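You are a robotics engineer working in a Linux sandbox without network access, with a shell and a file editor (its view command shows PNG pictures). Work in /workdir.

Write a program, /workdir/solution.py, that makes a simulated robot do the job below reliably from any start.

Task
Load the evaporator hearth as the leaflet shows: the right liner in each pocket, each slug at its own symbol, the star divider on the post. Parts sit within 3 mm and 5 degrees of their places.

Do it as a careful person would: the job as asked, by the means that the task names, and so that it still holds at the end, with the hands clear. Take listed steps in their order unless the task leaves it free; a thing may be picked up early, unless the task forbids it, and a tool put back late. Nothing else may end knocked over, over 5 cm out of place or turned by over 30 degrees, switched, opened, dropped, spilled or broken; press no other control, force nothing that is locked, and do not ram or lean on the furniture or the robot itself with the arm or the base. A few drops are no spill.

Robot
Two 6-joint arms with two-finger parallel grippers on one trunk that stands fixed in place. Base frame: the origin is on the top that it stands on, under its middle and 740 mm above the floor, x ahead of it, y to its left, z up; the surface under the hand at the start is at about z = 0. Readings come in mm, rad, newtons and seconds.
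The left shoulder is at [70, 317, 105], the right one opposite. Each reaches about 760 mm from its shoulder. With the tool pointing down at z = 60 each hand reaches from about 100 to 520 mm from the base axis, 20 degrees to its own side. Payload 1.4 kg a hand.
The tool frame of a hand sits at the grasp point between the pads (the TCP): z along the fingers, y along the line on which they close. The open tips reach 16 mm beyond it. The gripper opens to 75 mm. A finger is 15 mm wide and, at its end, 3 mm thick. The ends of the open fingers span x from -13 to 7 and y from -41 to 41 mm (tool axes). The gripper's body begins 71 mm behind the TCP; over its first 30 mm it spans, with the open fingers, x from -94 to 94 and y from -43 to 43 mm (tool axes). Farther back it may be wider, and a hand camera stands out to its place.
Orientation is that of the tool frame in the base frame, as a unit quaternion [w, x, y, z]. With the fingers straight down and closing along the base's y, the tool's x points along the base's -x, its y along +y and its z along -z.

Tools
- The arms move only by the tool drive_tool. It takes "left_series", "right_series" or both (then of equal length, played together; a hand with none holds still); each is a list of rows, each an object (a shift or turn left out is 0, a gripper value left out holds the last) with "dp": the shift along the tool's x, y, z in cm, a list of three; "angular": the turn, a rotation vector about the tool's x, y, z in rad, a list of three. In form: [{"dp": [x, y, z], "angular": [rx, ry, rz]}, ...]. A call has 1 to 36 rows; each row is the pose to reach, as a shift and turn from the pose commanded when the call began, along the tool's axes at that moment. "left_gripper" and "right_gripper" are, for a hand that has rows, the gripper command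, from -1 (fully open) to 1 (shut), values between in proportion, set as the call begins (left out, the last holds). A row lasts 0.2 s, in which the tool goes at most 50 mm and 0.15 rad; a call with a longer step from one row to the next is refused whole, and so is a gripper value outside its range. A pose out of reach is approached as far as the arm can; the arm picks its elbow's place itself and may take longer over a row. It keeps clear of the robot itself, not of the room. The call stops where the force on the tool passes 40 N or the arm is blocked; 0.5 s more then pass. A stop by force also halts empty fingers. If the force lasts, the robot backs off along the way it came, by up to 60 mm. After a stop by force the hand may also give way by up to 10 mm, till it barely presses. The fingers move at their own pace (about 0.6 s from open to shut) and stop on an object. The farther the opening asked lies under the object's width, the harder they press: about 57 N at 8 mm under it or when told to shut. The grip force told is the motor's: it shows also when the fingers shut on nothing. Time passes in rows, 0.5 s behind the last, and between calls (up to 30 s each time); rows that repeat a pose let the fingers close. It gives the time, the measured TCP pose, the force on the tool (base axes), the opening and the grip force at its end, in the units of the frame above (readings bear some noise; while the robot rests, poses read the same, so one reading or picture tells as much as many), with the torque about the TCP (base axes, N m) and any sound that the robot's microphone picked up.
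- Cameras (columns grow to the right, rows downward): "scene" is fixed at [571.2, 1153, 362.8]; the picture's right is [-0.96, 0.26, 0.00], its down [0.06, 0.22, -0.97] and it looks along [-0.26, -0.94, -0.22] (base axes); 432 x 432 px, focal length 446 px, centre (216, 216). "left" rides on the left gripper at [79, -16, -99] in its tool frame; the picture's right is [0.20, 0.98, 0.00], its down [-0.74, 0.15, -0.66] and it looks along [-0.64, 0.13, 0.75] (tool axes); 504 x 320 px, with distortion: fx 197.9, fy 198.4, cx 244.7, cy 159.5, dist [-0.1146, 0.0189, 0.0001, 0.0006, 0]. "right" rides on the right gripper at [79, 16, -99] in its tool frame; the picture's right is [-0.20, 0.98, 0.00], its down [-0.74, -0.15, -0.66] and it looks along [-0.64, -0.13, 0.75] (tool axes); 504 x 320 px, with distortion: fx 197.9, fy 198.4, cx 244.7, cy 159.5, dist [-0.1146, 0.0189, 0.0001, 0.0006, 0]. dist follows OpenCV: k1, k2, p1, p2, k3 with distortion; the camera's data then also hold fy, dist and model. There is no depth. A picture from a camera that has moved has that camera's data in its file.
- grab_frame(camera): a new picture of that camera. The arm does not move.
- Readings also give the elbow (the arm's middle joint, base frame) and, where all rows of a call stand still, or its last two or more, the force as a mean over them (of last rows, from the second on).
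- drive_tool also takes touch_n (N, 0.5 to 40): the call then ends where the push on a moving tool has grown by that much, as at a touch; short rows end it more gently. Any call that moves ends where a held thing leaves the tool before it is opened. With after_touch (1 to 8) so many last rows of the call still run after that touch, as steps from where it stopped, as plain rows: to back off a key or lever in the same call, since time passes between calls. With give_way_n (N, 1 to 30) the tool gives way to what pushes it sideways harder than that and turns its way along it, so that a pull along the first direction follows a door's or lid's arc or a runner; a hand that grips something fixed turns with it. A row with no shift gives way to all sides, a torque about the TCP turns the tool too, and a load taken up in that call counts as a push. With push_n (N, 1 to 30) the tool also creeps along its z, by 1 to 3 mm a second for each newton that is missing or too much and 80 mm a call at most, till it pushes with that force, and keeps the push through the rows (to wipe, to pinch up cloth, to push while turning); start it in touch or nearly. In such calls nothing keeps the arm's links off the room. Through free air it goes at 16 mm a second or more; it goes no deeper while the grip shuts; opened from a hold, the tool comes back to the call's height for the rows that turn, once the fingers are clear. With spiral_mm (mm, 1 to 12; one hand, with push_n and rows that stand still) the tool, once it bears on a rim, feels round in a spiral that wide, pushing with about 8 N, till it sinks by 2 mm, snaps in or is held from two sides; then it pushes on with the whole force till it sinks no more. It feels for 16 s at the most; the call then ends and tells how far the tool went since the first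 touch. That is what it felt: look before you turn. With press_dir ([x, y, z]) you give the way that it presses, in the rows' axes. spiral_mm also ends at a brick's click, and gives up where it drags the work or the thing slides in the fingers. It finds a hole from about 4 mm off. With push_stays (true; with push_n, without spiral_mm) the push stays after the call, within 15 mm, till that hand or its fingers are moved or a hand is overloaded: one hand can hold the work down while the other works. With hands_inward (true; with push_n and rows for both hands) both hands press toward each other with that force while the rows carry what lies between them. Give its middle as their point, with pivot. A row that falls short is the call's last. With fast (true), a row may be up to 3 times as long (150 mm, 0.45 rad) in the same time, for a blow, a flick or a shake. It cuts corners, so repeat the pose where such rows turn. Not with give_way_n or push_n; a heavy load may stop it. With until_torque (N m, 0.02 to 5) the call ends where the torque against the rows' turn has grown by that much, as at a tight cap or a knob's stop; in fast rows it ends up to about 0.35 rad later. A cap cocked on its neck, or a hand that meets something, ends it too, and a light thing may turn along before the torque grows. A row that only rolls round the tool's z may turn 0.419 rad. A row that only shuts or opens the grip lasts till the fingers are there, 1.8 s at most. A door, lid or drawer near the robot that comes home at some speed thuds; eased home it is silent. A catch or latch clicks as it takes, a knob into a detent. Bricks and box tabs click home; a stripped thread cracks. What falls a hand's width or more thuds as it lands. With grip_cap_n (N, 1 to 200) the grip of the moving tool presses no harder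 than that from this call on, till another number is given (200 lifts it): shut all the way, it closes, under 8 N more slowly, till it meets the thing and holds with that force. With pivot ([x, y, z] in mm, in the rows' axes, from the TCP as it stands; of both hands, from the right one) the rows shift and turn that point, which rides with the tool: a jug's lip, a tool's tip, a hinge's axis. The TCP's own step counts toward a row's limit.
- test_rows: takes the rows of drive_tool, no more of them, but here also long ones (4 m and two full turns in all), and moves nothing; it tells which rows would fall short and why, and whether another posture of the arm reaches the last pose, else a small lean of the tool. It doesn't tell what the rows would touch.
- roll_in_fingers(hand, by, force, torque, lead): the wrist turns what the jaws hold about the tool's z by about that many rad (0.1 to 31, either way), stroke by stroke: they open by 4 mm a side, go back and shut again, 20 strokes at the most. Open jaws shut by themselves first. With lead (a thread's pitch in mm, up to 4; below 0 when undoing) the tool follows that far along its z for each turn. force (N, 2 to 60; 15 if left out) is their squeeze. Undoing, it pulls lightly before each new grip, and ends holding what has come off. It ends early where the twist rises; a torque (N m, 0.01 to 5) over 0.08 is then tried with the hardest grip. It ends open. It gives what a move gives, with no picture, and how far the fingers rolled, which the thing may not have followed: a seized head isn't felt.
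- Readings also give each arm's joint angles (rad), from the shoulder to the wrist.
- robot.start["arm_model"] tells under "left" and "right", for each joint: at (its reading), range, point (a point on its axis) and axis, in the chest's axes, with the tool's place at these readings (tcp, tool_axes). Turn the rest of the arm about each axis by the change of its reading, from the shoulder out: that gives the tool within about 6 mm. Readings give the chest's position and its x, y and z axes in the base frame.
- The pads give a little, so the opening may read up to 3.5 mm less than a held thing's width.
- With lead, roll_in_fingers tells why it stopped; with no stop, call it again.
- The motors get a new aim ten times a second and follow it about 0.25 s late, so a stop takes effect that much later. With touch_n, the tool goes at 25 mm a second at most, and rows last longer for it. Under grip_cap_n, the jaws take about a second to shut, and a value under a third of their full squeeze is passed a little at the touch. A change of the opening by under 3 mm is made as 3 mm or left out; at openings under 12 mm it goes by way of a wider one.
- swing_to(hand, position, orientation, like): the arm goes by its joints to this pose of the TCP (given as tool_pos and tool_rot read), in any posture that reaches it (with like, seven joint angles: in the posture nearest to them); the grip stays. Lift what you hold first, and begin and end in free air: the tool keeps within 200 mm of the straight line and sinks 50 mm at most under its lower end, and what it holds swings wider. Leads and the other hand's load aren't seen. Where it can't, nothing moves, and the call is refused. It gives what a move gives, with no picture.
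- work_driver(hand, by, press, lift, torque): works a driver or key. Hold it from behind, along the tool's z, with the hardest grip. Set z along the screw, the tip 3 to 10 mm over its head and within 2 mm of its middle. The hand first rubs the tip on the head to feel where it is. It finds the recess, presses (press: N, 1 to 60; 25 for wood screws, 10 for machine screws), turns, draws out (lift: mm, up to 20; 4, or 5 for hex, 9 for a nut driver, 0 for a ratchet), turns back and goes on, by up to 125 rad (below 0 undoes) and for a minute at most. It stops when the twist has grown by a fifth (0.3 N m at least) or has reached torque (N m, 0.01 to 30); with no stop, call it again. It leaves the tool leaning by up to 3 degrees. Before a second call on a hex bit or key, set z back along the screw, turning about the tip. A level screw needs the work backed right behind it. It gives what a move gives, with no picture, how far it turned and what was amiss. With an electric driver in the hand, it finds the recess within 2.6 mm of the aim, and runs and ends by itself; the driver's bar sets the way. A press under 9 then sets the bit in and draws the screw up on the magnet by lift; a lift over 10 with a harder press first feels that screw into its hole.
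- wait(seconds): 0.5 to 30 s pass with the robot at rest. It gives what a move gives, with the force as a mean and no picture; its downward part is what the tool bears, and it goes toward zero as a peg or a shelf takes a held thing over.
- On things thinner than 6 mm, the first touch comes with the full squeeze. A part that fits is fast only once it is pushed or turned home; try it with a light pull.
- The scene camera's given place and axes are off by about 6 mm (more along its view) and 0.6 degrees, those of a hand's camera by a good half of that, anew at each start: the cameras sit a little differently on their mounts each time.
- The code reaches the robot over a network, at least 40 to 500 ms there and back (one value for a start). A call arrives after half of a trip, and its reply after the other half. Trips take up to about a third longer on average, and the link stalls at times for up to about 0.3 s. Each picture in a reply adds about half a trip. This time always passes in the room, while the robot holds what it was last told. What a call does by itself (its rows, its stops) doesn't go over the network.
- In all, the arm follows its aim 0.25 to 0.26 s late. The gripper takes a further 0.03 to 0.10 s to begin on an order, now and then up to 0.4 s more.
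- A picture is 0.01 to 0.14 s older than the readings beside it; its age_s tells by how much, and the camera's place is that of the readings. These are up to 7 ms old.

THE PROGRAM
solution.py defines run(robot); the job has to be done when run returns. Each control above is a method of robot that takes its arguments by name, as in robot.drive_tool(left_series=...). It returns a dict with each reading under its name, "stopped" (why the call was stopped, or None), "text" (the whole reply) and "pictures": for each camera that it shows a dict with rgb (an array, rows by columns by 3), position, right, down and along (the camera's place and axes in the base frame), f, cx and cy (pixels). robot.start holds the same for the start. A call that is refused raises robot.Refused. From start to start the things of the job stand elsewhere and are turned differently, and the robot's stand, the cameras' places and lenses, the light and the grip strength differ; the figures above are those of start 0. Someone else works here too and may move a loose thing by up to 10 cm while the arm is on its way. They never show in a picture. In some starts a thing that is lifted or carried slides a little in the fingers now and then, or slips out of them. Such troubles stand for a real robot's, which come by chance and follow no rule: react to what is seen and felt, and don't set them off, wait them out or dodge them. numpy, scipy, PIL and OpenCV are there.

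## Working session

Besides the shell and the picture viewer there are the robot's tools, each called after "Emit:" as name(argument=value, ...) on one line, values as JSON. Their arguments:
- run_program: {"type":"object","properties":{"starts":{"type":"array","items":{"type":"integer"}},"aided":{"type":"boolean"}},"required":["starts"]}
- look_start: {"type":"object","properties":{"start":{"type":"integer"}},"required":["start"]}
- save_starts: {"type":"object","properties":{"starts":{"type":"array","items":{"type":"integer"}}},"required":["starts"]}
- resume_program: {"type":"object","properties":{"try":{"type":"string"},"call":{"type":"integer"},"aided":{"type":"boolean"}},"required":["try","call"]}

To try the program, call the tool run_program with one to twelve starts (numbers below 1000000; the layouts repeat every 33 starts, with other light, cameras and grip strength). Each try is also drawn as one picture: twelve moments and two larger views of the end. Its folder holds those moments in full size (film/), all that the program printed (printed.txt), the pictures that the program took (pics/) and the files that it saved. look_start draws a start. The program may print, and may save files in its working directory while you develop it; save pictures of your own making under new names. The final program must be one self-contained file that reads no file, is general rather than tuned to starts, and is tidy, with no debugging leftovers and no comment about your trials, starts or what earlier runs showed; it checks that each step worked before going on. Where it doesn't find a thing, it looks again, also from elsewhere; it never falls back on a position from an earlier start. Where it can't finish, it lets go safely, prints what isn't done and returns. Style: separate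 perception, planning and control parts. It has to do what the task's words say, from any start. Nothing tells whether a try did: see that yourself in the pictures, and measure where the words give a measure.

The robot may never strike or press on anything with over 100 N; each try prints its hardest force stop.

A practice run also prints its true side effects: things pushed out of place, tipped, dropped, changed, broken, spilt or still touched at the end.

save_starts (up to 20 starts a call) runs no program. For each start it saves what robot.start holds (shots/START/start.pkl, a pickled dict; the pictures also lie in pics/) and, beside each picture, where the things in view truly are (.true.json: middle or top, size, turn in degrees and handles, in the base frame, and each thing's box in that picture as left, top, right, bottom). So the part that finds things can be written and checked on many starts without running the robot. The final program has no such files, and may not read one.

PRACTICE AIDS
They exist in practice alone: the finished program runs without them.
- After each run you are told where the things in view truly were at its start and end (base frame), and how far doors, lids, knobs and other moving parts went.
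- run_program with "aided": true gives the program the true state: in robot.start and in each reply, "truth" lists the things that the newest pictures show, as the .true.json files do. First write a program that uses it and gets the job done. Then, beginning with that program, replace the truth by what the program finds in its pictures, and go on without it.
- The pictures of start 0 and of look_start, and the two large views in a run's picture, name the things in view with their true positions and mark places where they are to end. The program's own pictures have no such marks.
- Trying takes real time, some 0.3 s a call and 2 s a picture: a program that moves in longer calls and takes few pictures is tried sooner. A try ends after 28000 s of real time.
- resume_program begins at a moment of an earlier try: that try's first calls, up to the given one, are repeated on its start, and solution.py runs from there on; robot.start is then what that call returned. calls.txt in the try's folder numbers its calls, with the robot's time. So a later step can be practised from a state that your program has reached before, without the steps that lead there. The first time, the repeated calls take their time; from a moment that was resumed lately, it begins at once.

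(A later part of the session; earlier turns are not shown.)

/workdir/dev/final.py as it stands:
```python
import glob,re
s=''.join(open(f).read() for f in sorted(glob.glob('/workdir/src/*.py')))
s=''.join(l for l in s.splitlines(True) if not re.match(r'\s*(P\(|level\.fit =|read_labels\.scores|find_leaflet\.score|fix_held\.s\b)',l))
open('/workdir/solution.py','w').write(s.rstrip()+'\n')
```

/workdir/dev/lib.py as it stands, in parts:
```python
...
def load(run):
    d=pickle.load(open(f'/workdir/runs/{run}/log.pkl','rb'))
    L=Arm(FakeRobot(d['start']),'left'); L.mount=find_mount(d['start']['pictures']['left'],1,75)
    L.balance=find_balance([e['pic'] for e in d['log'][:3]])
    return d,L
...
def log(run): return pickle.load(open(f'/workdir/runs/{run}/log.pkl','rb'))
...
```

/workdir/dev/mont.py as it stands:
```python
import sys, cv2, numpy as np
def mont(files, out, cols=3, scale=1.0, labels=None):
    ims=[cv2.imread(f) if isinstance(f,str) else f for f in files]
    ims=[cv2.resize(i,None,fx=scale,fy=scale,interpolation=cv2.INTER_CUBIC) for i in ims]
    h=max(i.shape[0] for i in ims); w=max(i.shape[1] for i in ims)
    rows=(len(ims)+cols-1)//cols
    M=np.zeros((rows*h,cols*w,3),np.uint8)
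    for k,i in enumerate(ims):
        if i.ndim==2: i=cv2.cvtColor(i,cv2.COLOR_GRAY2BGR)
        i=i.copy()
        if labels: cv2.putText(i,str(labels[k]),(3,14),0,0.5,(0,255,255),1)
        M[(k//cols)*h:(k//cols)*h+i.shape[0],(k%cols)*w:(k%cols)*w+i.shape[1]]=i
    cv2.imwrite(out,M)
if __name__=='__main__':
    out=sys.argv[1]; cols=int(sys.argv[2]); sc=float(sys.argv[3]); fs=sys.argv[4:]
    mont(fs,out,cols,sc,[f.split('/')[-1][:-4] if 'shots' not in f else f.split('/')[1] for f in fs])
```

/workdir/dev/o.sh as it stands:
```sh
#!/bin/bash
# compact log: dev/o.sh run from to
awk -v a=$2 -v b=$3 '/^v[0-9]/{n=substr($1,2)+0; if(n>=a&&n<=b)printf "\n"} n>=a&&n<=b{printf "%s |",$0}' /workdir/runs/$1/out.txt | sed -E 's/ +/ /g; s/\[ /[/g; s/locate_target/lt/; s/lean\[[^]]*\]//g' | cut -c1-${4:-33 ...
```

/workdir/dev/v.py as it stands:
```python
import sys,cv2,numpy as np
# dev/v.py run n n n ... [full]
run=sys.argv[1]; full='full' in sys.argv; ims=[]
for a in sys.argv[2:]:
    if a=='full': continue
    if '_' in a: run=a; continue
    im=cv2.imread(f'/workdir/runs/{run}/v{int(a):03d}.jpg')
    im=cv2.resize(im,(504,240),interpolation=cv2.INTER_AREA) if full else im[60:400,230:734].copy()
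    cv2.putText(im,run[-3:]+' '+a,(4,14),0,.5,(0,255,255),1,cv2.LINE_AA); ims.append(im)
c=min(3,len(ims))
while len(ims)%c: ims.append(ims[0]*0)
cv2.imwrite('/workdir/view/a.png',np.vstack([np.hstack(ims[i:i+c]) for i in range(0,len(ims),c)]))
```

```bash
cd /workdir && dev/o.sh 030_start291 13 14 900; dev/o.sh 030_start291 17 26 220; dev/o.sh 030_start290 86 94 260
```

```text
v13 t115 place/locate_seat [302.6 178.4 90.6] tilt 34 roll 36 open 37.1 F [1.3 1.5 2.4] | fix_held q0.59/0.60/0.60 top[-9.5 -0.2 10.5] was[-9.5 -0.2 10.5] rot[0. 0. 0.] | level q0.80 s0.65 d[-1. -0.8]  rise -3.3 | step 0.3 8.3 | step 0.7 4.0 | step 0.6 0.5 |
v14 t118 place/locate_seat [302.3 177.6 82.9] tilt 34 roll 37 open 37.1 F [1.3 0.4 2.2] | fix_held q0.46/0.46/0.54 top[-9.5 -0.2 10.5] was[-9.5 -0.2 10.5] rot[-0. -0. -0.] | level q0.77 s0.67 d[0.1 -0.2]  rise -3.4 | step 0.6 0.4 | step 1.1 -2.2 | step 1.0 -2.6 | step 1.3 -2.6 | step 1.7 -2.8 | step 1.1 6.5 | step 1.6 2.8 | step 0.7 1.0 | step 0.3 -1.9 | step 0.5 -2.7 | step 0.9 -2.7 | step 1.3 -2.8 | step 1.4 4.5 | step 0.3 2.3 | step 1.3 -0.7 | step 0.2 -2.6 | step 0.6 -2.7 | step 2.0 -2.8 | step 1.8 -2.7 | step 1.0 5.0 | TROUBLE the graphite doesn't enter its place |


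v17 t168 scan/look_at [462.4 336.4 193.4] tilt 17 roll -1 open 75.0 F [-8.4 -0.3 -5.6] | level q0.75 s1.00 d[0.6 1.5]  rise -1.7 | stock [('graphite', 516, 329), ('graphite', 658, 359), ('molybdenum', 571, 408), ('molybd
v18 t174 pick/locate [514.8 331.5 72.5] tilt 5 roll 0 open 57.1 F [-7. -1.3 -1.3] | level q0.72 s0.75 d[-1.5 -1.9]  rise -0.3 | cup [0.73, 0.73, 0.42] [0.5 0.7] 0.0 |
v19 t178 pick/locate [514.3 328.8 51.4] tilt 6 roll 0 open 57.1 F [11. 0.6 1.4] | level q0.72 s0.71 d[0.5 -2.5]  rise -1.3 | cup [0.71] [0.3 0.4] 0.0 |
v20 t183 take_up/locate [514.6 326.1 33.8] tilt 6 roll 0 open 36.9 F [10.3 1.2 1.2] | level q0.66 s0.61 d[0.2 0.9]  rise -1.5 | cup [0.57] [-0.5 -1.1] 0.0 |
v21 t188 place/locate_seat [315.8 180.4 113.3] tilt 6 roll -5 open 36.9 F [4.3 -2.2 1.1] | fix_held q0.50/0.50/0.50 top[-0.5 0. 6.1] was[-0.4 0. 6.6] rot[-0. 0. -0.] | level q0.75 s0.72 d[4.4 0.3]  rise -0.2 |
v22 t191 place/locate_seat [320.3 180.3 93.3] tilt 6 roll -6 open 36.9 F [-0.4 -1.1 1.6] | fix_held q0.49/0.49/0.49 top[-0.5 0. 6.1] was[-0.5 0. 6.1] rot[-0. 0. -0.] | level q0.73 s0.68 d[0.6 1.6]  rise 0.5 | step 2.6 9.
v23 t197 place/locate_seat [320.5 182.2 86. ] tilt 6 roll -6 open 36.9 F [-0.7 0.3 2.6] | fix_held q0.38/0.38/0.40 top[-0.5 0. 6.1] was[-0.5 0. 6.1] rot[0. 0. 0.] | level q0.71 s0.66 d[-0.6 -0.9]  rise 0.5 | step 1.0 1.0
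v24 t205 work_on/inspect [318. 180.9 108.4] tilt 6 roll -6 open 47.9 F [0.7 1.3 -3.1] | level q0.79 s0.75 d[0.4 -0.4]  rise -0.1 | seating graphite [0.75] |
v25 t213 pick/locate [649.3 353.8 70. ] tilt 34 roll 0 open 58.0 F [-3.9 0.7 0.8] | level q0.76 s0.46 d[-3.5 8.4]  rise -4.5 | cup [0.73] [0.6 0.3] 0.0 |
v26 t216 pick/locate [645.4 364.9 47.1] tilt 34 roll -0 open 58.0 F [-2.6 -0.5 -2.5] | level q0.77 s0.45 d[-0.1 2.2]  rise -6.0 | cup [0.68] [-0.1 0. ] 0.0 |


v86 t470 place/locate_seat [312.7 183.6 96.7] tilt 6 roll -6 open 29.4 F [0. -0.5 1.5] | fix_held q0.68/0.68/0.68 top[-2. -0.2 6.4] was[-2. -0.2 5.9] rot[0. -0. 0.] | level q0.75 s0.77 d[-0.5 -0.9]  rise 1.8 | step 1.0 2.5 | step 0.7 0.5 | step 0.6 -1.9 | step
v87 t481 work_on/inspect [312.7 183.6 116.5] tilt 6 roll -6 open 40.3 F [-0.1 0.3 -2.3] | level q0.73 s0.84 d[0. 0.7]  rise 1.1 | seating Ge [0.78] | seating Ti [0.65] | seating Au [0.9] | seating Cu [0.72] | seating SiO2 [0.94] |
v88 t485 inspect/look_at [281.8 92.5 125. ] tilt -0 roll -32 open 75.0 F [-3.5 4.1 -2.6] | level q0.83 s0.72 d[-2.7 4.8]  rise -3.1 | seating Ti [0.64, 0.65] | seating Al [0.83, 0.93] | TROUBLE the left camera can't be brought over [755. 669.] | star [(0.79, 3
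v89 t517 scan/look_at [324.5 -306.2 192.5] tilt 17 roll 27 open 75.0 F [-4.6 1.8 -4.1] | level q0.89 s0.84 d[7.6 3.4]  rise 2.5 | plan_grasp None |
v90 t522 relay/look_at [215.5 -93.5 180. ] tilt 12 roll 7 open 75.0 F [-1.2 -5.1 -4.5] | level q0.86 s0.68 d[0.3 -10.4]  rise 0.2 |
v91 t527 scan/look_at [304.1 -333.1 168.2] tilt 17 roll 7 open 75.0 F [3.6 -0.4 3.7] | level q0.90 s0.94 d[0.4 0.4]  rise 2.6 |
v92 t532 pick/locate [339.9 -290. 89.3] tilt 14 roll -0 open 44.0 F [0.2 -1.1 2.5] | level q0.20 s0.61 None | TROUBLE the divider isn't where it was |
v93 t541 scan/look_at [277.4 -286.6 194.3] tilt 18 roll -36 open 75.0 F [0.8 -0.3 -3.4] | level q0.86 s0.71 d[3.4 -1.7]  rise 3.0 | plan_grasp None |
v94 t548 relay/look_at [214.5 -105.4 180.8] tilt 12 roll 7 open 75.0 F [-0.3 -3. -3. ] | level q0.86 s0.70 d[-1.6 0.3]  rise 0.4 |
```

```bash
cd /workdir && cat dev/lib.py | head -40; cat > /tmp/a.py <<'E'
import pickle,numpy as np
np.set_printoptions(precision=3,suppress=True,linewidth=200)
d=pickle.load(open('/workdir/runs/030_start291/log.pkl','rb'))
print(np.array(d['start']['arm_model']['left']['range'])[[0,1,3,4,5,6]].T)
for m in d['moves']:
    if m['n']==15: print(m['want'],m['aim']-m['got'],m['got']-m['want'])
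d=pickle.load(open('/workdir/runs/030_start290/log.pkl','rb'))
for i in range(89,98): print(i,[(k,p[:2,3].round()) for k,p in d['log'][i]['loose']])
E
python3 /tmp/a.py; python3 dev/v.py 030_start290 91 92
```

```text
import glob,pickle,json,sys,time
exec(''.join(open(f).read() for f in sorted(glob.glob('/workdir/src/*.py'))))
np.set_printoptions(precision=2,suppress=True,linewidth=200)
sys.path.insert(0,'/workdir/dev')
from mont import mont
class FakeRobot:
    class Refused(Exception): pass
    def __init__(s,start): s.start=start
def start(i): return pickle.load(open(f'/workdir/shots/{i}/start.pkl','rb'))
def truth(i):
    t={}
    for f in glob.glob(f'/workdir/shots/{i}/pics/*.true.json'):
        j=json.load(open(f))
        for x in (j if isinstance(j,list) else j.get('things',j.get('truth'))): t[x['name']]=x
    return t
def load(run):
    d=pickle.load(open(f'/workdir/runs/{run}/log.pkl','rb'))
    L=Arm(FakeRobot(d['start']),'left'); L.mount=find_mount(d['start']['pictures']['left'],1,75)
    L.balance=find_balance([e['pic'] for e in d['log'][:3]])
    return d,L
def at(arm,e):
    q=np.roll(Rotation.from_matrix(e['read'][:3,:3]).as_quat(),1)
    arm.reply=dict(arm.reply); arm.reply.update({f'{arm.hand}_tool_pos':e['read'][:3,3],f'{arm.hand}_tool_rot':q,f'{arm.hand}_opening':e['opening'],'stopped':None,'text':''})
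    if 'joints' in e: arm.reply[f'{arm.hand}_joint angles']=np.insert(e['joints'],2,0)
def img(v): return np.ascontiguousarray((np.clip(v,0,1)*255).astype(np.uint8)[...,::-1])
def sheet(ims,out,cols):
    h=max(i.shape[0] for i in ims); w=max(i.shape[1] for i in ims); rows=(len(ims)+cols-1)//cols
    S=np.zeros((rows*h,cols*w,3),np.uint8)
    for k,i in enumerate(ims):
        if i.ndim==2: i=np.dstack([i]*3)
        S[k//cols*h:k//cols*h+i.shape[0],k%cols*w:k%cols*w+i.shape[1]]=i
    cv2.imwrite(out,S)
def text(im,s,xy=(2,11),c=(0,255,255)): cv2.putText(im,str(s),(int(xy[0]),int(xy[1])),0,.38,c,1,cv2.LINE_AA); return im
RUNS=[p.split('/')[-2] for p in sorted(glob.glob('/workdir/runs/009*/log.pkl')+glob.glob('/workdir/runs/010*/log.pkl'))]
def draw(v,outs,k=1,im=None,c=(0,255,0)):
    if im is None: im=cv2.resize(img(v.rgb),None,fx=k,fy=k,interpolation=cv2.INTER_CUBIC)
    for p in (v.pixels(outs[:,:3])+.5)*k-.5: cv2.circle(im,tuple(np.round(p*16).astype(int).tolist()),8,c,-1,cv2.LINE_AA,4)
    return im
def calib(r):
    d,L=load(r); res=[]
[[-2.583 -1.536  0.035 -1.536  0.035 -2.059]
 [ 3.019  2.059  3.054  1.536  3.107  2.059]]
[ 0.632 -0.274  2.276  0.695  2.007  0.698] [ 0.007  0.007  0.015 -0.016  0.014  0.005] [ 0.     0.002 -0.005  0.005 -0.003  0.004]
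[ 0.632 -0.269  2.283  0.682  2.01   0.698] [ 0.005  0.011  0.018 -0.017  0.013 -0.006] [ 0.002 -0.003 -0.005  0.006 -0.003 -0.002]
[ 0.634 -0.266  2.285  0.683  2.01   0.7  ] [ 0.005  0.015  0.022 -0.018  0.012  0.013] [ 0.    -0.006 -0.007  0.003 -0.001 -0.004]
[ 0.631 -0.267  2.283  0.684  2.007  0.699] [-0.002  0.017  0.022 -0.017 -0.009  0.013] [-0.001 -0.005 -0.004  0.     0.002 -0.003]
[ 0.633 -0.278  2.249  0.728  2.009  0.7  ] [ 0.001 -0.009 -0.013  0.003 -0.005  0.008] [ 0.001 -0.005 -0.003  0.005 -0.004  0.002]
[ 0.633 -0.277  2.254  0.72   2.008  0.7  ] [-0.001  0.01   0.01  -0.016  0.008 -0.008] [-0.001 -0.001  0.001  0.004 -0.001 -0.   ]
[ 0.632 -0.275  2.267  0.703  2.008  0.699] [ 0.003  0.01   0.013 -0.013  0.011 -0.01 ] [-0.004 -0.001 -0.002  0.002 -0.001  0.001]
[ 0.63  -0.272  2.273  0.698  2.008  0.698] [ 0.001  0.014  0.011 -0.01   0.011 -0.006] [ 0.004 -0.004  0.001 -0.002 -0.001 -0.002]
[ 0.634 -0.268  2.279  0.689  2.009  0.7  ] [ 0.001  0.015  0.016 -0.017  0.012  0.01 ] [ 0.    -0.004 -0.005  0.006 -0.002 -0.002]
[ 0.634 -0.27   2.285  0.682  2.009  0.699] [ 0.003  0.015  0.022 -0.019  0.012  0.01 ] [-0.002 -0.002 -0.009  0.007 -0.002 -0.001]
[ 0.632 -0.27   2.285  0.681  2.007  0.698] [ 0.003  0.013  0.024 -0.022  0.01   0.01 ] [ 0.    -0.001 -0.007  0.007  0.002  0.   ]
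[ 0.632 -0.278  2.25   0.728  2.01   0.699] [ 0.001 -0.014 -0.014  0.005  0.011  0.008] [ 0.002  0.    -0.002  0.003 -0.001  0.001]
[ 0.631 -0.274  2.258  0.713  2.005  0.699] [ 0.     0.012  0.011 -0.012 -0.002 -0.005] [-0.003 -0.004 -0.     0.001 -0.005 -0.003]
[ 0.632 -0.274  2.268  0.703  2.009  0.701] [ 0.002  0.014  0.008 -0.011  0.015  0.009] [ 0.002 -0.004  0.003  0.    -0.007 -0.001]
[ 0.632 -0.272  2.279  0.691  2.006  0.7  ] [-0.     0.014  0.01  -0.01   0.013  0.007] [-0.002 -0.002 -0.001 -0.    -0.002  0.002]
[ 0.632 -0.267  2.285  0.682  2.008  0.699] [ 0.002  0.018  0.017 -0.017  0.014 -0.009] [-0.    -0.007 -0.007  0.007 -0.004  0.001]
[ 0.633 -0.268  2.285  0.681  2.008  0.7  ] [ 0.003  0.019  0.021 -0.015  0.014 -0.004] [ 0.001 -0.006 -0.006  0.001 -0.003 -0.005]
[ 0.631 -0.27   2.275  0.693  2.007  0.7  ] [-0.004  0.013 -0.015  0.013  0.011  0.005] [ 0.001  0.001 -0.003 -0.004  0.     0.003]
[ 0.632 -0.278  2.247  0.727  2.007  0.698] [-0.004 -0.017 -0.015  0.003  0.009 -0.012] [ 0.     0.002 -0.001  0.006  0.002  0.004]
[ 0.632 -0.276  2.259  0.714  2.007  0.698] [-0.004 -0.01   0.014 -0.014 -0.01  -0.011] [ 0.    -0.007 -0.002  0.003  0.002  0.002]
[ 0.631 -0.297  2.133  0.853  2.01   0.699] [-0.001 -0.013 -0.016  0.006  0.008 -0.008] [-0.004 -0.001 -0.     0.002 -0.001 -0.001]
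[-0.087  0.293  1.764  0.473  1.526 -0.103] [-0.001  0.017  0.007 -0.013 -0.009 -0.002] [-0.006 -0.     0.001  0.005 -0.001  0.01 ]
89 [('star', array([ 332., -291.]))]
90 [('divider', array([ 347., -292.]))]
91 [('divider', array([ 348., -302.]))]
92 [('divider', array([ 344., -291.]))]
93 []
94 [('divider', array([ 292., -272.]))]
95 [('divider', array([ 291., -272.]))]
96 [('divider', array([ 291., -270.]))]
97 [('divider', array([ 293., -271.]))]
```

View /workdir/view/a.png

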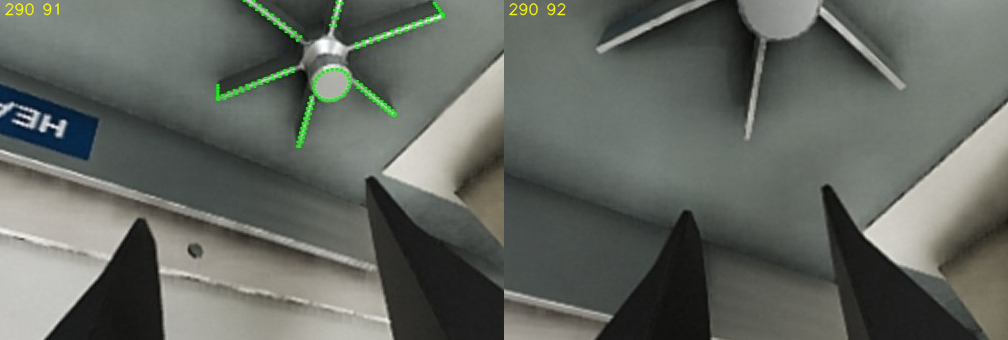

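```bash
cd /workdir && python3 dev/final.py && wc -l solution.py && grep -nE "\bP\(|print\(|open\(|pickle|imwrite|truth|TODO|debug|start [0-9]|trial|\.fit =|\.score|\.s\b" solution.py; awk 'length>120{print FILENAME": "FNR}' solution.py; python3 -m pyflakes solution.py 2>&1 | head; sed -n '187,520p' solution.py
```

```text
2245 solution.py
310:        scores = self.scores(outline, shifts)
991:        scores = [view.scores(part_outline(self.shape, pose, view.eye), shifts) for view in self.blinded]
997:        scores = np.max([sum(view.scores(ring(self.shape.radius, height), places) for view in self.blinded)
2083:            print(f"Trouble: {trouble}")
2230:        print(f"Not done: {undone}." if undone else "The hearth is loaded.")
python3.13: No module named pyflakes
# ======================================================================================
# Perception: outlines and their fit to a picture
# ======================================================================================
# An outline has one row for each point on an edge: its place, the edge's direction (the thing
# lies to the left, seen from the camera) and the tint that the thing has more of than its ground.

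ANY = np.zeros(3)
BRIGHT = np.full(3, 0.58)
BLUISH = np.array([-1.4, 0.0, 1.4])


def ring(radius, height, tint=ANY, centre=(0.0, 0.0), count=48):
    out = direction(np.arange(count) * 2 * np.pi / count)
    flat = np.zeros(count)
    return np.c_[centre + radius * out, flat + height, -out[:, 1], out[:, 0], flat, np.tile(tint, (count, 1))]


def stroke(start, end, count, tint=ANY):
    start, end = np.asarray(start, float), np.asarray(end, float)
    share = (np.arange(count)[:, None] + 1) / (count + 1)
    return np.c_[start + share * (end - start), np.tile(np.r_[unit(end - start), tint], (count, 1))]


def moved(pose, outline):
    return np.c_[carry(pose, outline[:, :3]), outline[:, 3:6] @ pose[:3, :3].T, outline[:, 6:]]


def facing(outline, eye):
    """For level edges: the sine of the angle at which the wall under each point shows to the eye."""
    return np.sum(np.cross(outline[:, 3:6], UP) * unit(eye - outline[:, :3]), axis=1)


@dataclass
class Fit:
    motion: np.ndarray  # takes the outline to where the picture shows it
    quality: float  # share of the visible points that lie on a clear edge
    seen: float  # share of the points that are visible
    spread: np.ndarray  # standard deviations of shift and turn


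class View:
    """A picture and the pose of the camera that took it."""

    def __init__(self, picture, pose, balance=1.0):
        self.pose = pose
        self.rgb = (np.asarray(picture["rgb"]) * balance / 255).astype(np.float32)
        self.focal = np.array([picture["f"], picture.get("fy", picture["f"])])
        self.middle = np.array([picture["cx"], picture["cy"]])
        self.distortion = np.array(picture.get("dist", np.zeros(5)), float)
        smooth = cv2.GaussianBlur(self.rgb, (0, 0), 0.6)
        self.slopes = [cv2.Scharr(smooth, -1, *order, scale=1 / 32) for order in ((1, 0), (0, 1))]
        self.free = np.zeros(self.rgb.shape[:2], np.uint8)
        self.free[2:-2, 2:-2] = 1

    @property
    def eye(self):
        return self.pose[:3, 3]

    def pixels(self, points):
        local = (np.asarray(points) - self.eye) @ self.pose[:3, :3]
        depth = np.maximum(local[..., 2], 0.3 * np.linalg.norm(local, axis=-1))
        x, y = local[..., 0] / depth, local[..., 1] / depth
        k1, k2, p1, p2, _ = self.distortion
        r2 = x * x + y * y
        gain = 1 + k1 * r2 + k2 * r2 * r2
        bent = np.stack([x * gain + 2 * p1 * x * y + p2 * (r2 + 2 * x * x),
                         y * gain + p1 * (r2 + 2 * y * y) + 2 * p2 * x * y], -1)
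        return bent * self.focal + self.middle

    @staticmethod
    def sample(image, pixels, mode=cv2.INTER_LINEAR):
        return cv2.remap(image, pixels.astype(np.float32), None, mode)

    def colours(self, points):
        """The colours at a table of points, and whether each is in sight."""
        pixels = self.pixels(points)
        return self.sample(self.rgb, pixels), self.sample(self.free, pixels, cv2.INTER_NEAREST) > 0

    def plan(self, pose, reach, step):
        """The picture redrawn on the x-y plane of a pose: colours, visibility and places."""
        x, y = (np.arange(-r, r + step / 2, step) for r in np.broadcast_to(reach, 2))
        places = carry(pose, np.dstack([*np.meshgrid(x, y), np.zeros((len(y), len(x)))]))
        return (*self.colours(places), places)

    def hide(self, corners, margin=2):
        """Marks what lies behind a convex body as out of sight."""
        hull = cv2.convexHull(np.round(self.pixels(corners)).astype(np.int32))
        cv2.fillConvexPoly(self.free, hull, 0)
        cv2.polylines(self.free, [hull], True, 0, 2 * margin - 1)

    def without(self, outline):
        """The same view, blind to the edges along a densely drawn outline."""
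        blind = np.zeros(self.free.shape, np.uint8)
        for x, y in np.round(self.pixels(outline[:, :3])).astype(int):
            cv2.circle(blind, (x, y), 1, 1, -1)
        view = copy.copy(self)
        view.slopes = [slope * (1 - blind[..., None]) for slope in self.slopes]
        return view

    def trace(self, outline):
        """Where an outline's points show, and their outward normals in the picture."""
        at = self.pixels(outline[:, :3])
        along = unit(self.pixels(outline[:, :3] + 0.1 * outline[:, 3:6]) - at)
        return at, np.c_[-along[:, 1], along[:, 0]]

    def strength(self, pixels, normal, tint):
        """How steeply the colour changes across each edge, at several pixels for each."""
        slope = sum(self.sample(image, pixels, cv2.INTER_CUBIC) * normal[:, axis, None, None]
                    for axis, image in enumerate(self.slopes))
        signed = np.maximum(-np.einsum("nkc,nc->nk", slope, tint), 0.0)
        return np.where(tint.any(1)[:, None], signed, np.linalg.norm(slope, axis=2))

    def scores(self, outline, shifts):
        """For each shift, how well it lays an outline on the picture's edges (1 at best)."""
        _, normal = self.trace(outline)
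        pixels = self.pixels(outline[:, None, :3] + shifts)
        across = self.strength(pixels, normal, outline[:, 6:]) ** 2
        along = self.strength(pixels, normal[:, ::-1] * [1, -1], 0 * outline[:, 6:]) ** 2
        free = self.sample(self.free, pixels, cv2.INTER_NEAREST)
        return (free * across / (across + 4 * along + 0.03 ** 2)).sum(0) / (free.sum(0) + 0.1 * len(outline))

    def search(self, outline, shifts):
        """The shift that lays an outline best on the picture's edges, and its score."""
        scores = self.scores(outline, shifts)
        best = np.argmax(scores - 0.002 * np.linalg.norm(shifts, axis=1))
        return shifts[best], scores[best]

    def clarity(self, outline):
        """How well sharp edges, not soft shadows, run along an outline on all of its sides (0.8 at best)."""
        at, normal = self.trace(outline)
        pixels = at[:, None] + normal[:, None] * np.array([0, -0.6, 0.6, -2.5, 2.5])[:, None]
        on, beside = np.split(self.strength(pixels, normal, outline[:, 6:]), [3], axis=1)
        along = self.strength(at[:, None], normal[:, ::-1] * [1, -1], 0 * outline[:, 6:])[:, 0]
        sharp = np.maximum(on.max(1) - beside.min(1), 0) ** 2
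        score = sharp / (sharp + 8 * along ** 2 + 0.5 * beside.max(1) ** 2 + 0.012 ** 2)
        free = self.sample(self.free, at[:, None], cv2.INTER_NEAREST)[:, 0]
        sides = np.maximum(direction(np.arange(8) * np.pi / 4) @ normal.T - 0.75, 0) * free
        return np.mean(np.sqrt(sides @ score / (sides.sum(1) + 0.1))) ** 2

    def edges(self, at, normal, tint, reach):
        """For each point: how far off the nearest clear edge is, its weight, and whether it is in sight."""
        steps = np.arange(-reach - 0.5, reach + 0.51, 0.5)
        pixels = at[:, None] + normal[:, None] * steps[:, None]
        strength = self.strength(pixels, normal, tint)
        free = self.sample(self.free, pixels, cv2.INTER_NEAREST) > 0
        before, here, after = strength[:, :-2], strength[:, 1:-1], strength[:, 2:]
        peak = (here >= before) & (here > after) & (here > 0.01) & free[:, 1:-1]
        best = np.argmax(peak * here * np.exp(-(steps[1:-1] / reach) ** 2), axis=1)
        before, here, after, peak = (a[np.arange(len(at)), best] for a in (before, here, after, peak))
        offset = steps[best + 1] + peak * 0.25 * (after - before) / (np.abs(2 * here - before - after) + 1e-9)
        seen = free[:, len(steps) // 2]
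        return offset, seen * peak * here ** 2 / (here ** 2 + 0.03 ** 2), seen

    def fit(self, outline, pivot, spread, reaches=(3, 2, 1.5, 1.5), shift=(0.0, 0.0, 0.0)):
        """Moves an outline onto the edges, from a first shift on; spread says how freely, in the pivot's axes."""
        local = moved(inverse(pivot), outline)
        prior = np.diag(1 / np.square(spread))
        step = np.r_[shift, 0.0, 0.0, 0.0]
        for reach in reaches:
            pose = pivot @ frame(turn(step[3:]), step[:3])
            placed = moved(pose, local)
            at, normal = self.trace(placed)
            offset, weight, seen = self.edges(at, normal, local[:, 6:], reach)
            by_shift = np.stack([10 * np.sum((self.pixels(placed[:, :3] + 0.1 * axis) - at) * normal, axis=1)
                                 for axis in pose[:3, :3].T], axis=1)
            slope = np.c_[by_shift, np.cross(local[:, :3], by_shift)]
            change = np.zeros(6)
            for width in np.array([1.0, 0.7, 0.5, 0.4]) * reach:
                trust = weight / (1 + ((offset - slope @ change) / width) ** 2) ** 2 / (0.5 * reach) ** 2
                information = slope.T @ (trust[:, None] * slope) + prior
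                change = np.linalg.solve(information, slope.T @ (trust * offset) - prior @ step)
            step += change
        agreeing = weight * (np.abs(offset - slope @ change) < 1.0)
        return Fit(pivot @ frame(turn(step[3:]), step[:3]) @ inverse(pivot), agreeing.sum() / max(seen.sum(), 1),
                   seen.mean(), np.sqrt(np.diag(np.linalg.inv(information))))


# ======================================================================================
# Perception: the hand in its own camera
# ======================================================================================

FINGER_END = 14.1


def finger_corners(side, opening):
    """The corners of both fingers' silhouettes in the tool frame; side is 1 for the left hand, else -1."""
    end = [[-7.4, 0, FINGER_END], [5.6, 0, FINGER_END], [5.6, 2.7, FINGER_END], [5.6, 7.5, -12.6], [5.6, 23.2, -50.1]]
    near = np.array([[-49.9, 1.4, -45], *end, [5.6, 25.8, -61.9], [-40, 25.8, -61.9]])
    far = np.array([[-49.9, 0.0, -45], *end, [5.6, 23.0, -70.5], [-20, 23.0, -70.5]])
    return [(corners + [0, opening / 2, 0]) * [1, sign, 1] for corners, sign in ((near, -side), (far, side))]


def nominal_mount(side):
    axes = np.array([[0.2025, -0.7386, -0.643], [0.9793, 0.1527, 0.133], [0.0, -0.6566, 0.7543]])
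    mirrored = np.diag([1, side, 1]) @ axes @ np.diag([side, 1, 1])
    return frame(turn(turn_vector(mirrored)), [78.6, -16.1 * side, -99.5])


def find_mount(picture, side, opening):
    """The camera's true pose in the tool frame, from where it sees the fingers; None if it can't."""
    view = View(picture, nominal_mount(side))
    outline = np.vstack([stroke(*(start, end)[::sign], count, -BRIGHT)
                         for corners, sign in zip(finger_corners(side, opening), (side, -side))
                         for start, end, count in zip(corners, corners[1:], (14, 2, 2, 5, 12, 3, 5))])
    fit = view.fit(outline, view.pose, [2.5, 2.5, 5, 0.004, 0.004, 0.004], (18, 14, 10, 6, 4, 2, 1.5, 1, 1))
    return inverse(fit.motion) @ view.pose if fit.quality > 0.6 else None


def hide_hand(view, tool, side, opening):
    for corners in finger_corners(side, opening):
        view.hide(carry(tool, corners[:5]))
        view.hide(carry(tool, corners[[0, 4, 5, 6, 7]]))
    view.hide(carry(tool, list(itertools.product((-90, 6), (-60, 0, 60), (-66, -130)))))


def find_balance(pictures):
    """Gains that take the colour cast out of a camera's pictures of a mostly grey room."""
    colours = np.vstack([np.asarray(picture["rgb"])[::4, ::4].reshape(-1, 3) for picture in pictures]).astype(float)
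    colours = colours[(colours.min(1) > 70) & (colours.max(1) < 245)]
    return 1 / np.median(colours / colours.mean(1, keepdims=True), axis=0)


# ======================================================================================
# Perception: searching a level plane
# ======================================================================================

COARSE_TO_FINE = (8, 6, 4, 3, 2, 1.5, 1.5)  # pixels within which edges are sought, round by round
FULL_DOUBT = np.array([8.0, 0.06, 0.06])  # of the hand's height and lean, before any picture


def warmth(colours):
    """Above 0 for copper, below 0 for the blue of the trays."""
    return (colours[..., 0] - colours[..., 2]) / (colours.sum(-1) + 0.15)


class Chart:
    """A picture redrawn from above on a level plane, where flat outlines keep their shape."""

    def __init__(self, view, middle, height, reach, step):
        self.step = step
        self.colours, seen, self.places = view.plan(standing(middle, 0.0, height), reach, step)
        self.seen = cv2.erode(seen.astype(np.float32), np.ones((3, 3)))
        smooth = cv2.GaussianBlur(self.colours, (0, 0), 0.8)
        x, y = (cv2.Scharr(smooth, -1, *order, scale=1 / 32) for order in ((1, 0), (0, 1)))
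        weight = self.seen / ((x * x + y * y).sum(2) + 0.015 ** 2)
        self.grain = [(x * x - y * y).sum(2) * weight, 2 * (x * y).sum(2) * weight]

    def gather(self, image, offsets, weights=1.0):
        """For each place, the weighted sum of an image at offsets from it."""
        cells = np.round(offsets[:, :2] / self.step).astype(int)
        half = np.abs(cells).max()
        kernel = np.zeros((2 * half + 1, 2 * half + 1), np.float32)
        np.add.at(kernel, (half + cells[:, 1], half + cells[:, 0]), weights)
        return cv2.filter2D(image.astype(np.float32), -1, kernel, borderType=cv2.BORDER_CONSTANT)

    def visible(self, offsets):
        return 0.85 * self.gather(self.seen, offsets) + 0.15 * len(offsets)

    def cover(self, image, offsets):
        """For each place, the mean of an image over those offsets that are in sight."""
        return self.gather(image * self.seen, offsets) / self.visible(offsets)

    def match(self, outline):
        """For each place, how well the edges run along an outline laid there (1 at best)."""
        x, y = outline[:, 3], outline[:, 4]
        total = self.gather(self.grain[0], outline, y * y - x * x) + self.gather(self.grain[1], outline, -2 * x * y)
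        return total / self.visible(outline)

    def best(self, outline, yaws, bonus=0.0):
        """The score and the upright pose at which an outline matches best."""
        scores = np.array([self.match(moved(standing((0, 0), yaw), outline)) + bonus for yaw in yaws])
        index, row, column = np.unravel_index(scores.argmax(), scores.shape)
        return scores.max(), standing(self.places[row, column], yaws[index])


def disc(radius, step):
    offsets = grid(radius, step)
    return offsets[np.linalg.norm(offsets, axis=1) <= radius]


def unhidden(outline, eye, drums):
    """The points of an outline that no upright drum (x, y, radius, top) hides from the eye."""
    for x, y, radius, top in drums:
        start, height = outline[:, :2] - (x, y), outline[:, 2]
        way = (eye[:2] - outline[:, :2]) * ((top - height) / (eye[2] - height))[:, None]
        share = np.clip(-np.sum(start * way, axis=1) / (np.sum(way * way, axis=1) + 1e-9), 0, 1)
        outline = outline[(height > top - 0.5) | (np.linalg.norm(start + share[:, None] * way, axis=1) > radius + 1.5)]
    return outline


def level(arm, view, pose, outline, slack):
    """Fits the outline of a thing that stands on the bench and learns the hand's height and lean from it.

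    The thing is sought within slack of its pose. Returns its new pose, or None if it isn't there.
    """
    thought = view.pose @ inverse(arm.mount)
    tool = thought[:3, 3]

    def attempt(lift, reach, doubt):
        shift, _ = view.search(moved(shifted(pose, lift * UP), outline), grid(reach, max(1.0, reach / 12)))
        start = shifted(pose, shift)
        fit = view.fit(moved(start, outline), frame(np.eye(3), tool), [15, 15, *doubt, 0.06],
                       COARSE_TO_FINE[0 if reach > 20 else 1 if reach > 10 else 3:], lift * UP)
        return fit, fit.motion @ start

    def best_attempt(reach, doubt):
        lifts = [lift for lift in (0, -5, 5, -10, 10, -15, 15) if abs(lift) < 2.5 * doubt[0]]
        return max((attempt(lift, reach, doubt) for lift in lifts), key=lambda pair: pair[0].quality)

    fit, found = best_attempt(slack, arm.doubt)
    if fit.quality < 0.65:
        afresh = best_attempt(slack + 12, FULL_DOUBT)
        if afresh[0].quality > max(fit.quality + 0.08, 0.5):
            fit, found = afresh
    if fit.quality < 0.42 or fit.seen < 0.2:
        return None
    righting = turn(np.cross(found[:3, 2], UP))
    mend = frame(righting, tool - righting @ tool)
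    mend[2, 3] -= (mend @ found)[2, 3]
    arm.believe(thought, mend @ thought, fit.spread[2:5])
    view.pose = mend @ view.pose
    return mend @ found


# ======================================================================================
# Perception: the hearth
# ======================================================================================


def hearth_outline(loaded=(), eye=None):
    """The hearth's edges in its own frame, less those that what is loaded hides from the eye."""
    rim = ring(HEARTH_RADIUS, HEARTH_TOP, count=120)
    pieces = [rim[np.abs(wrap(np.arctan2(rim[:, 1], rim[:, 0]), SIXTH)) > 0.18]]
    drums = [(0.0, 0.0, POST_RADIUS, POST_TOP)]
```

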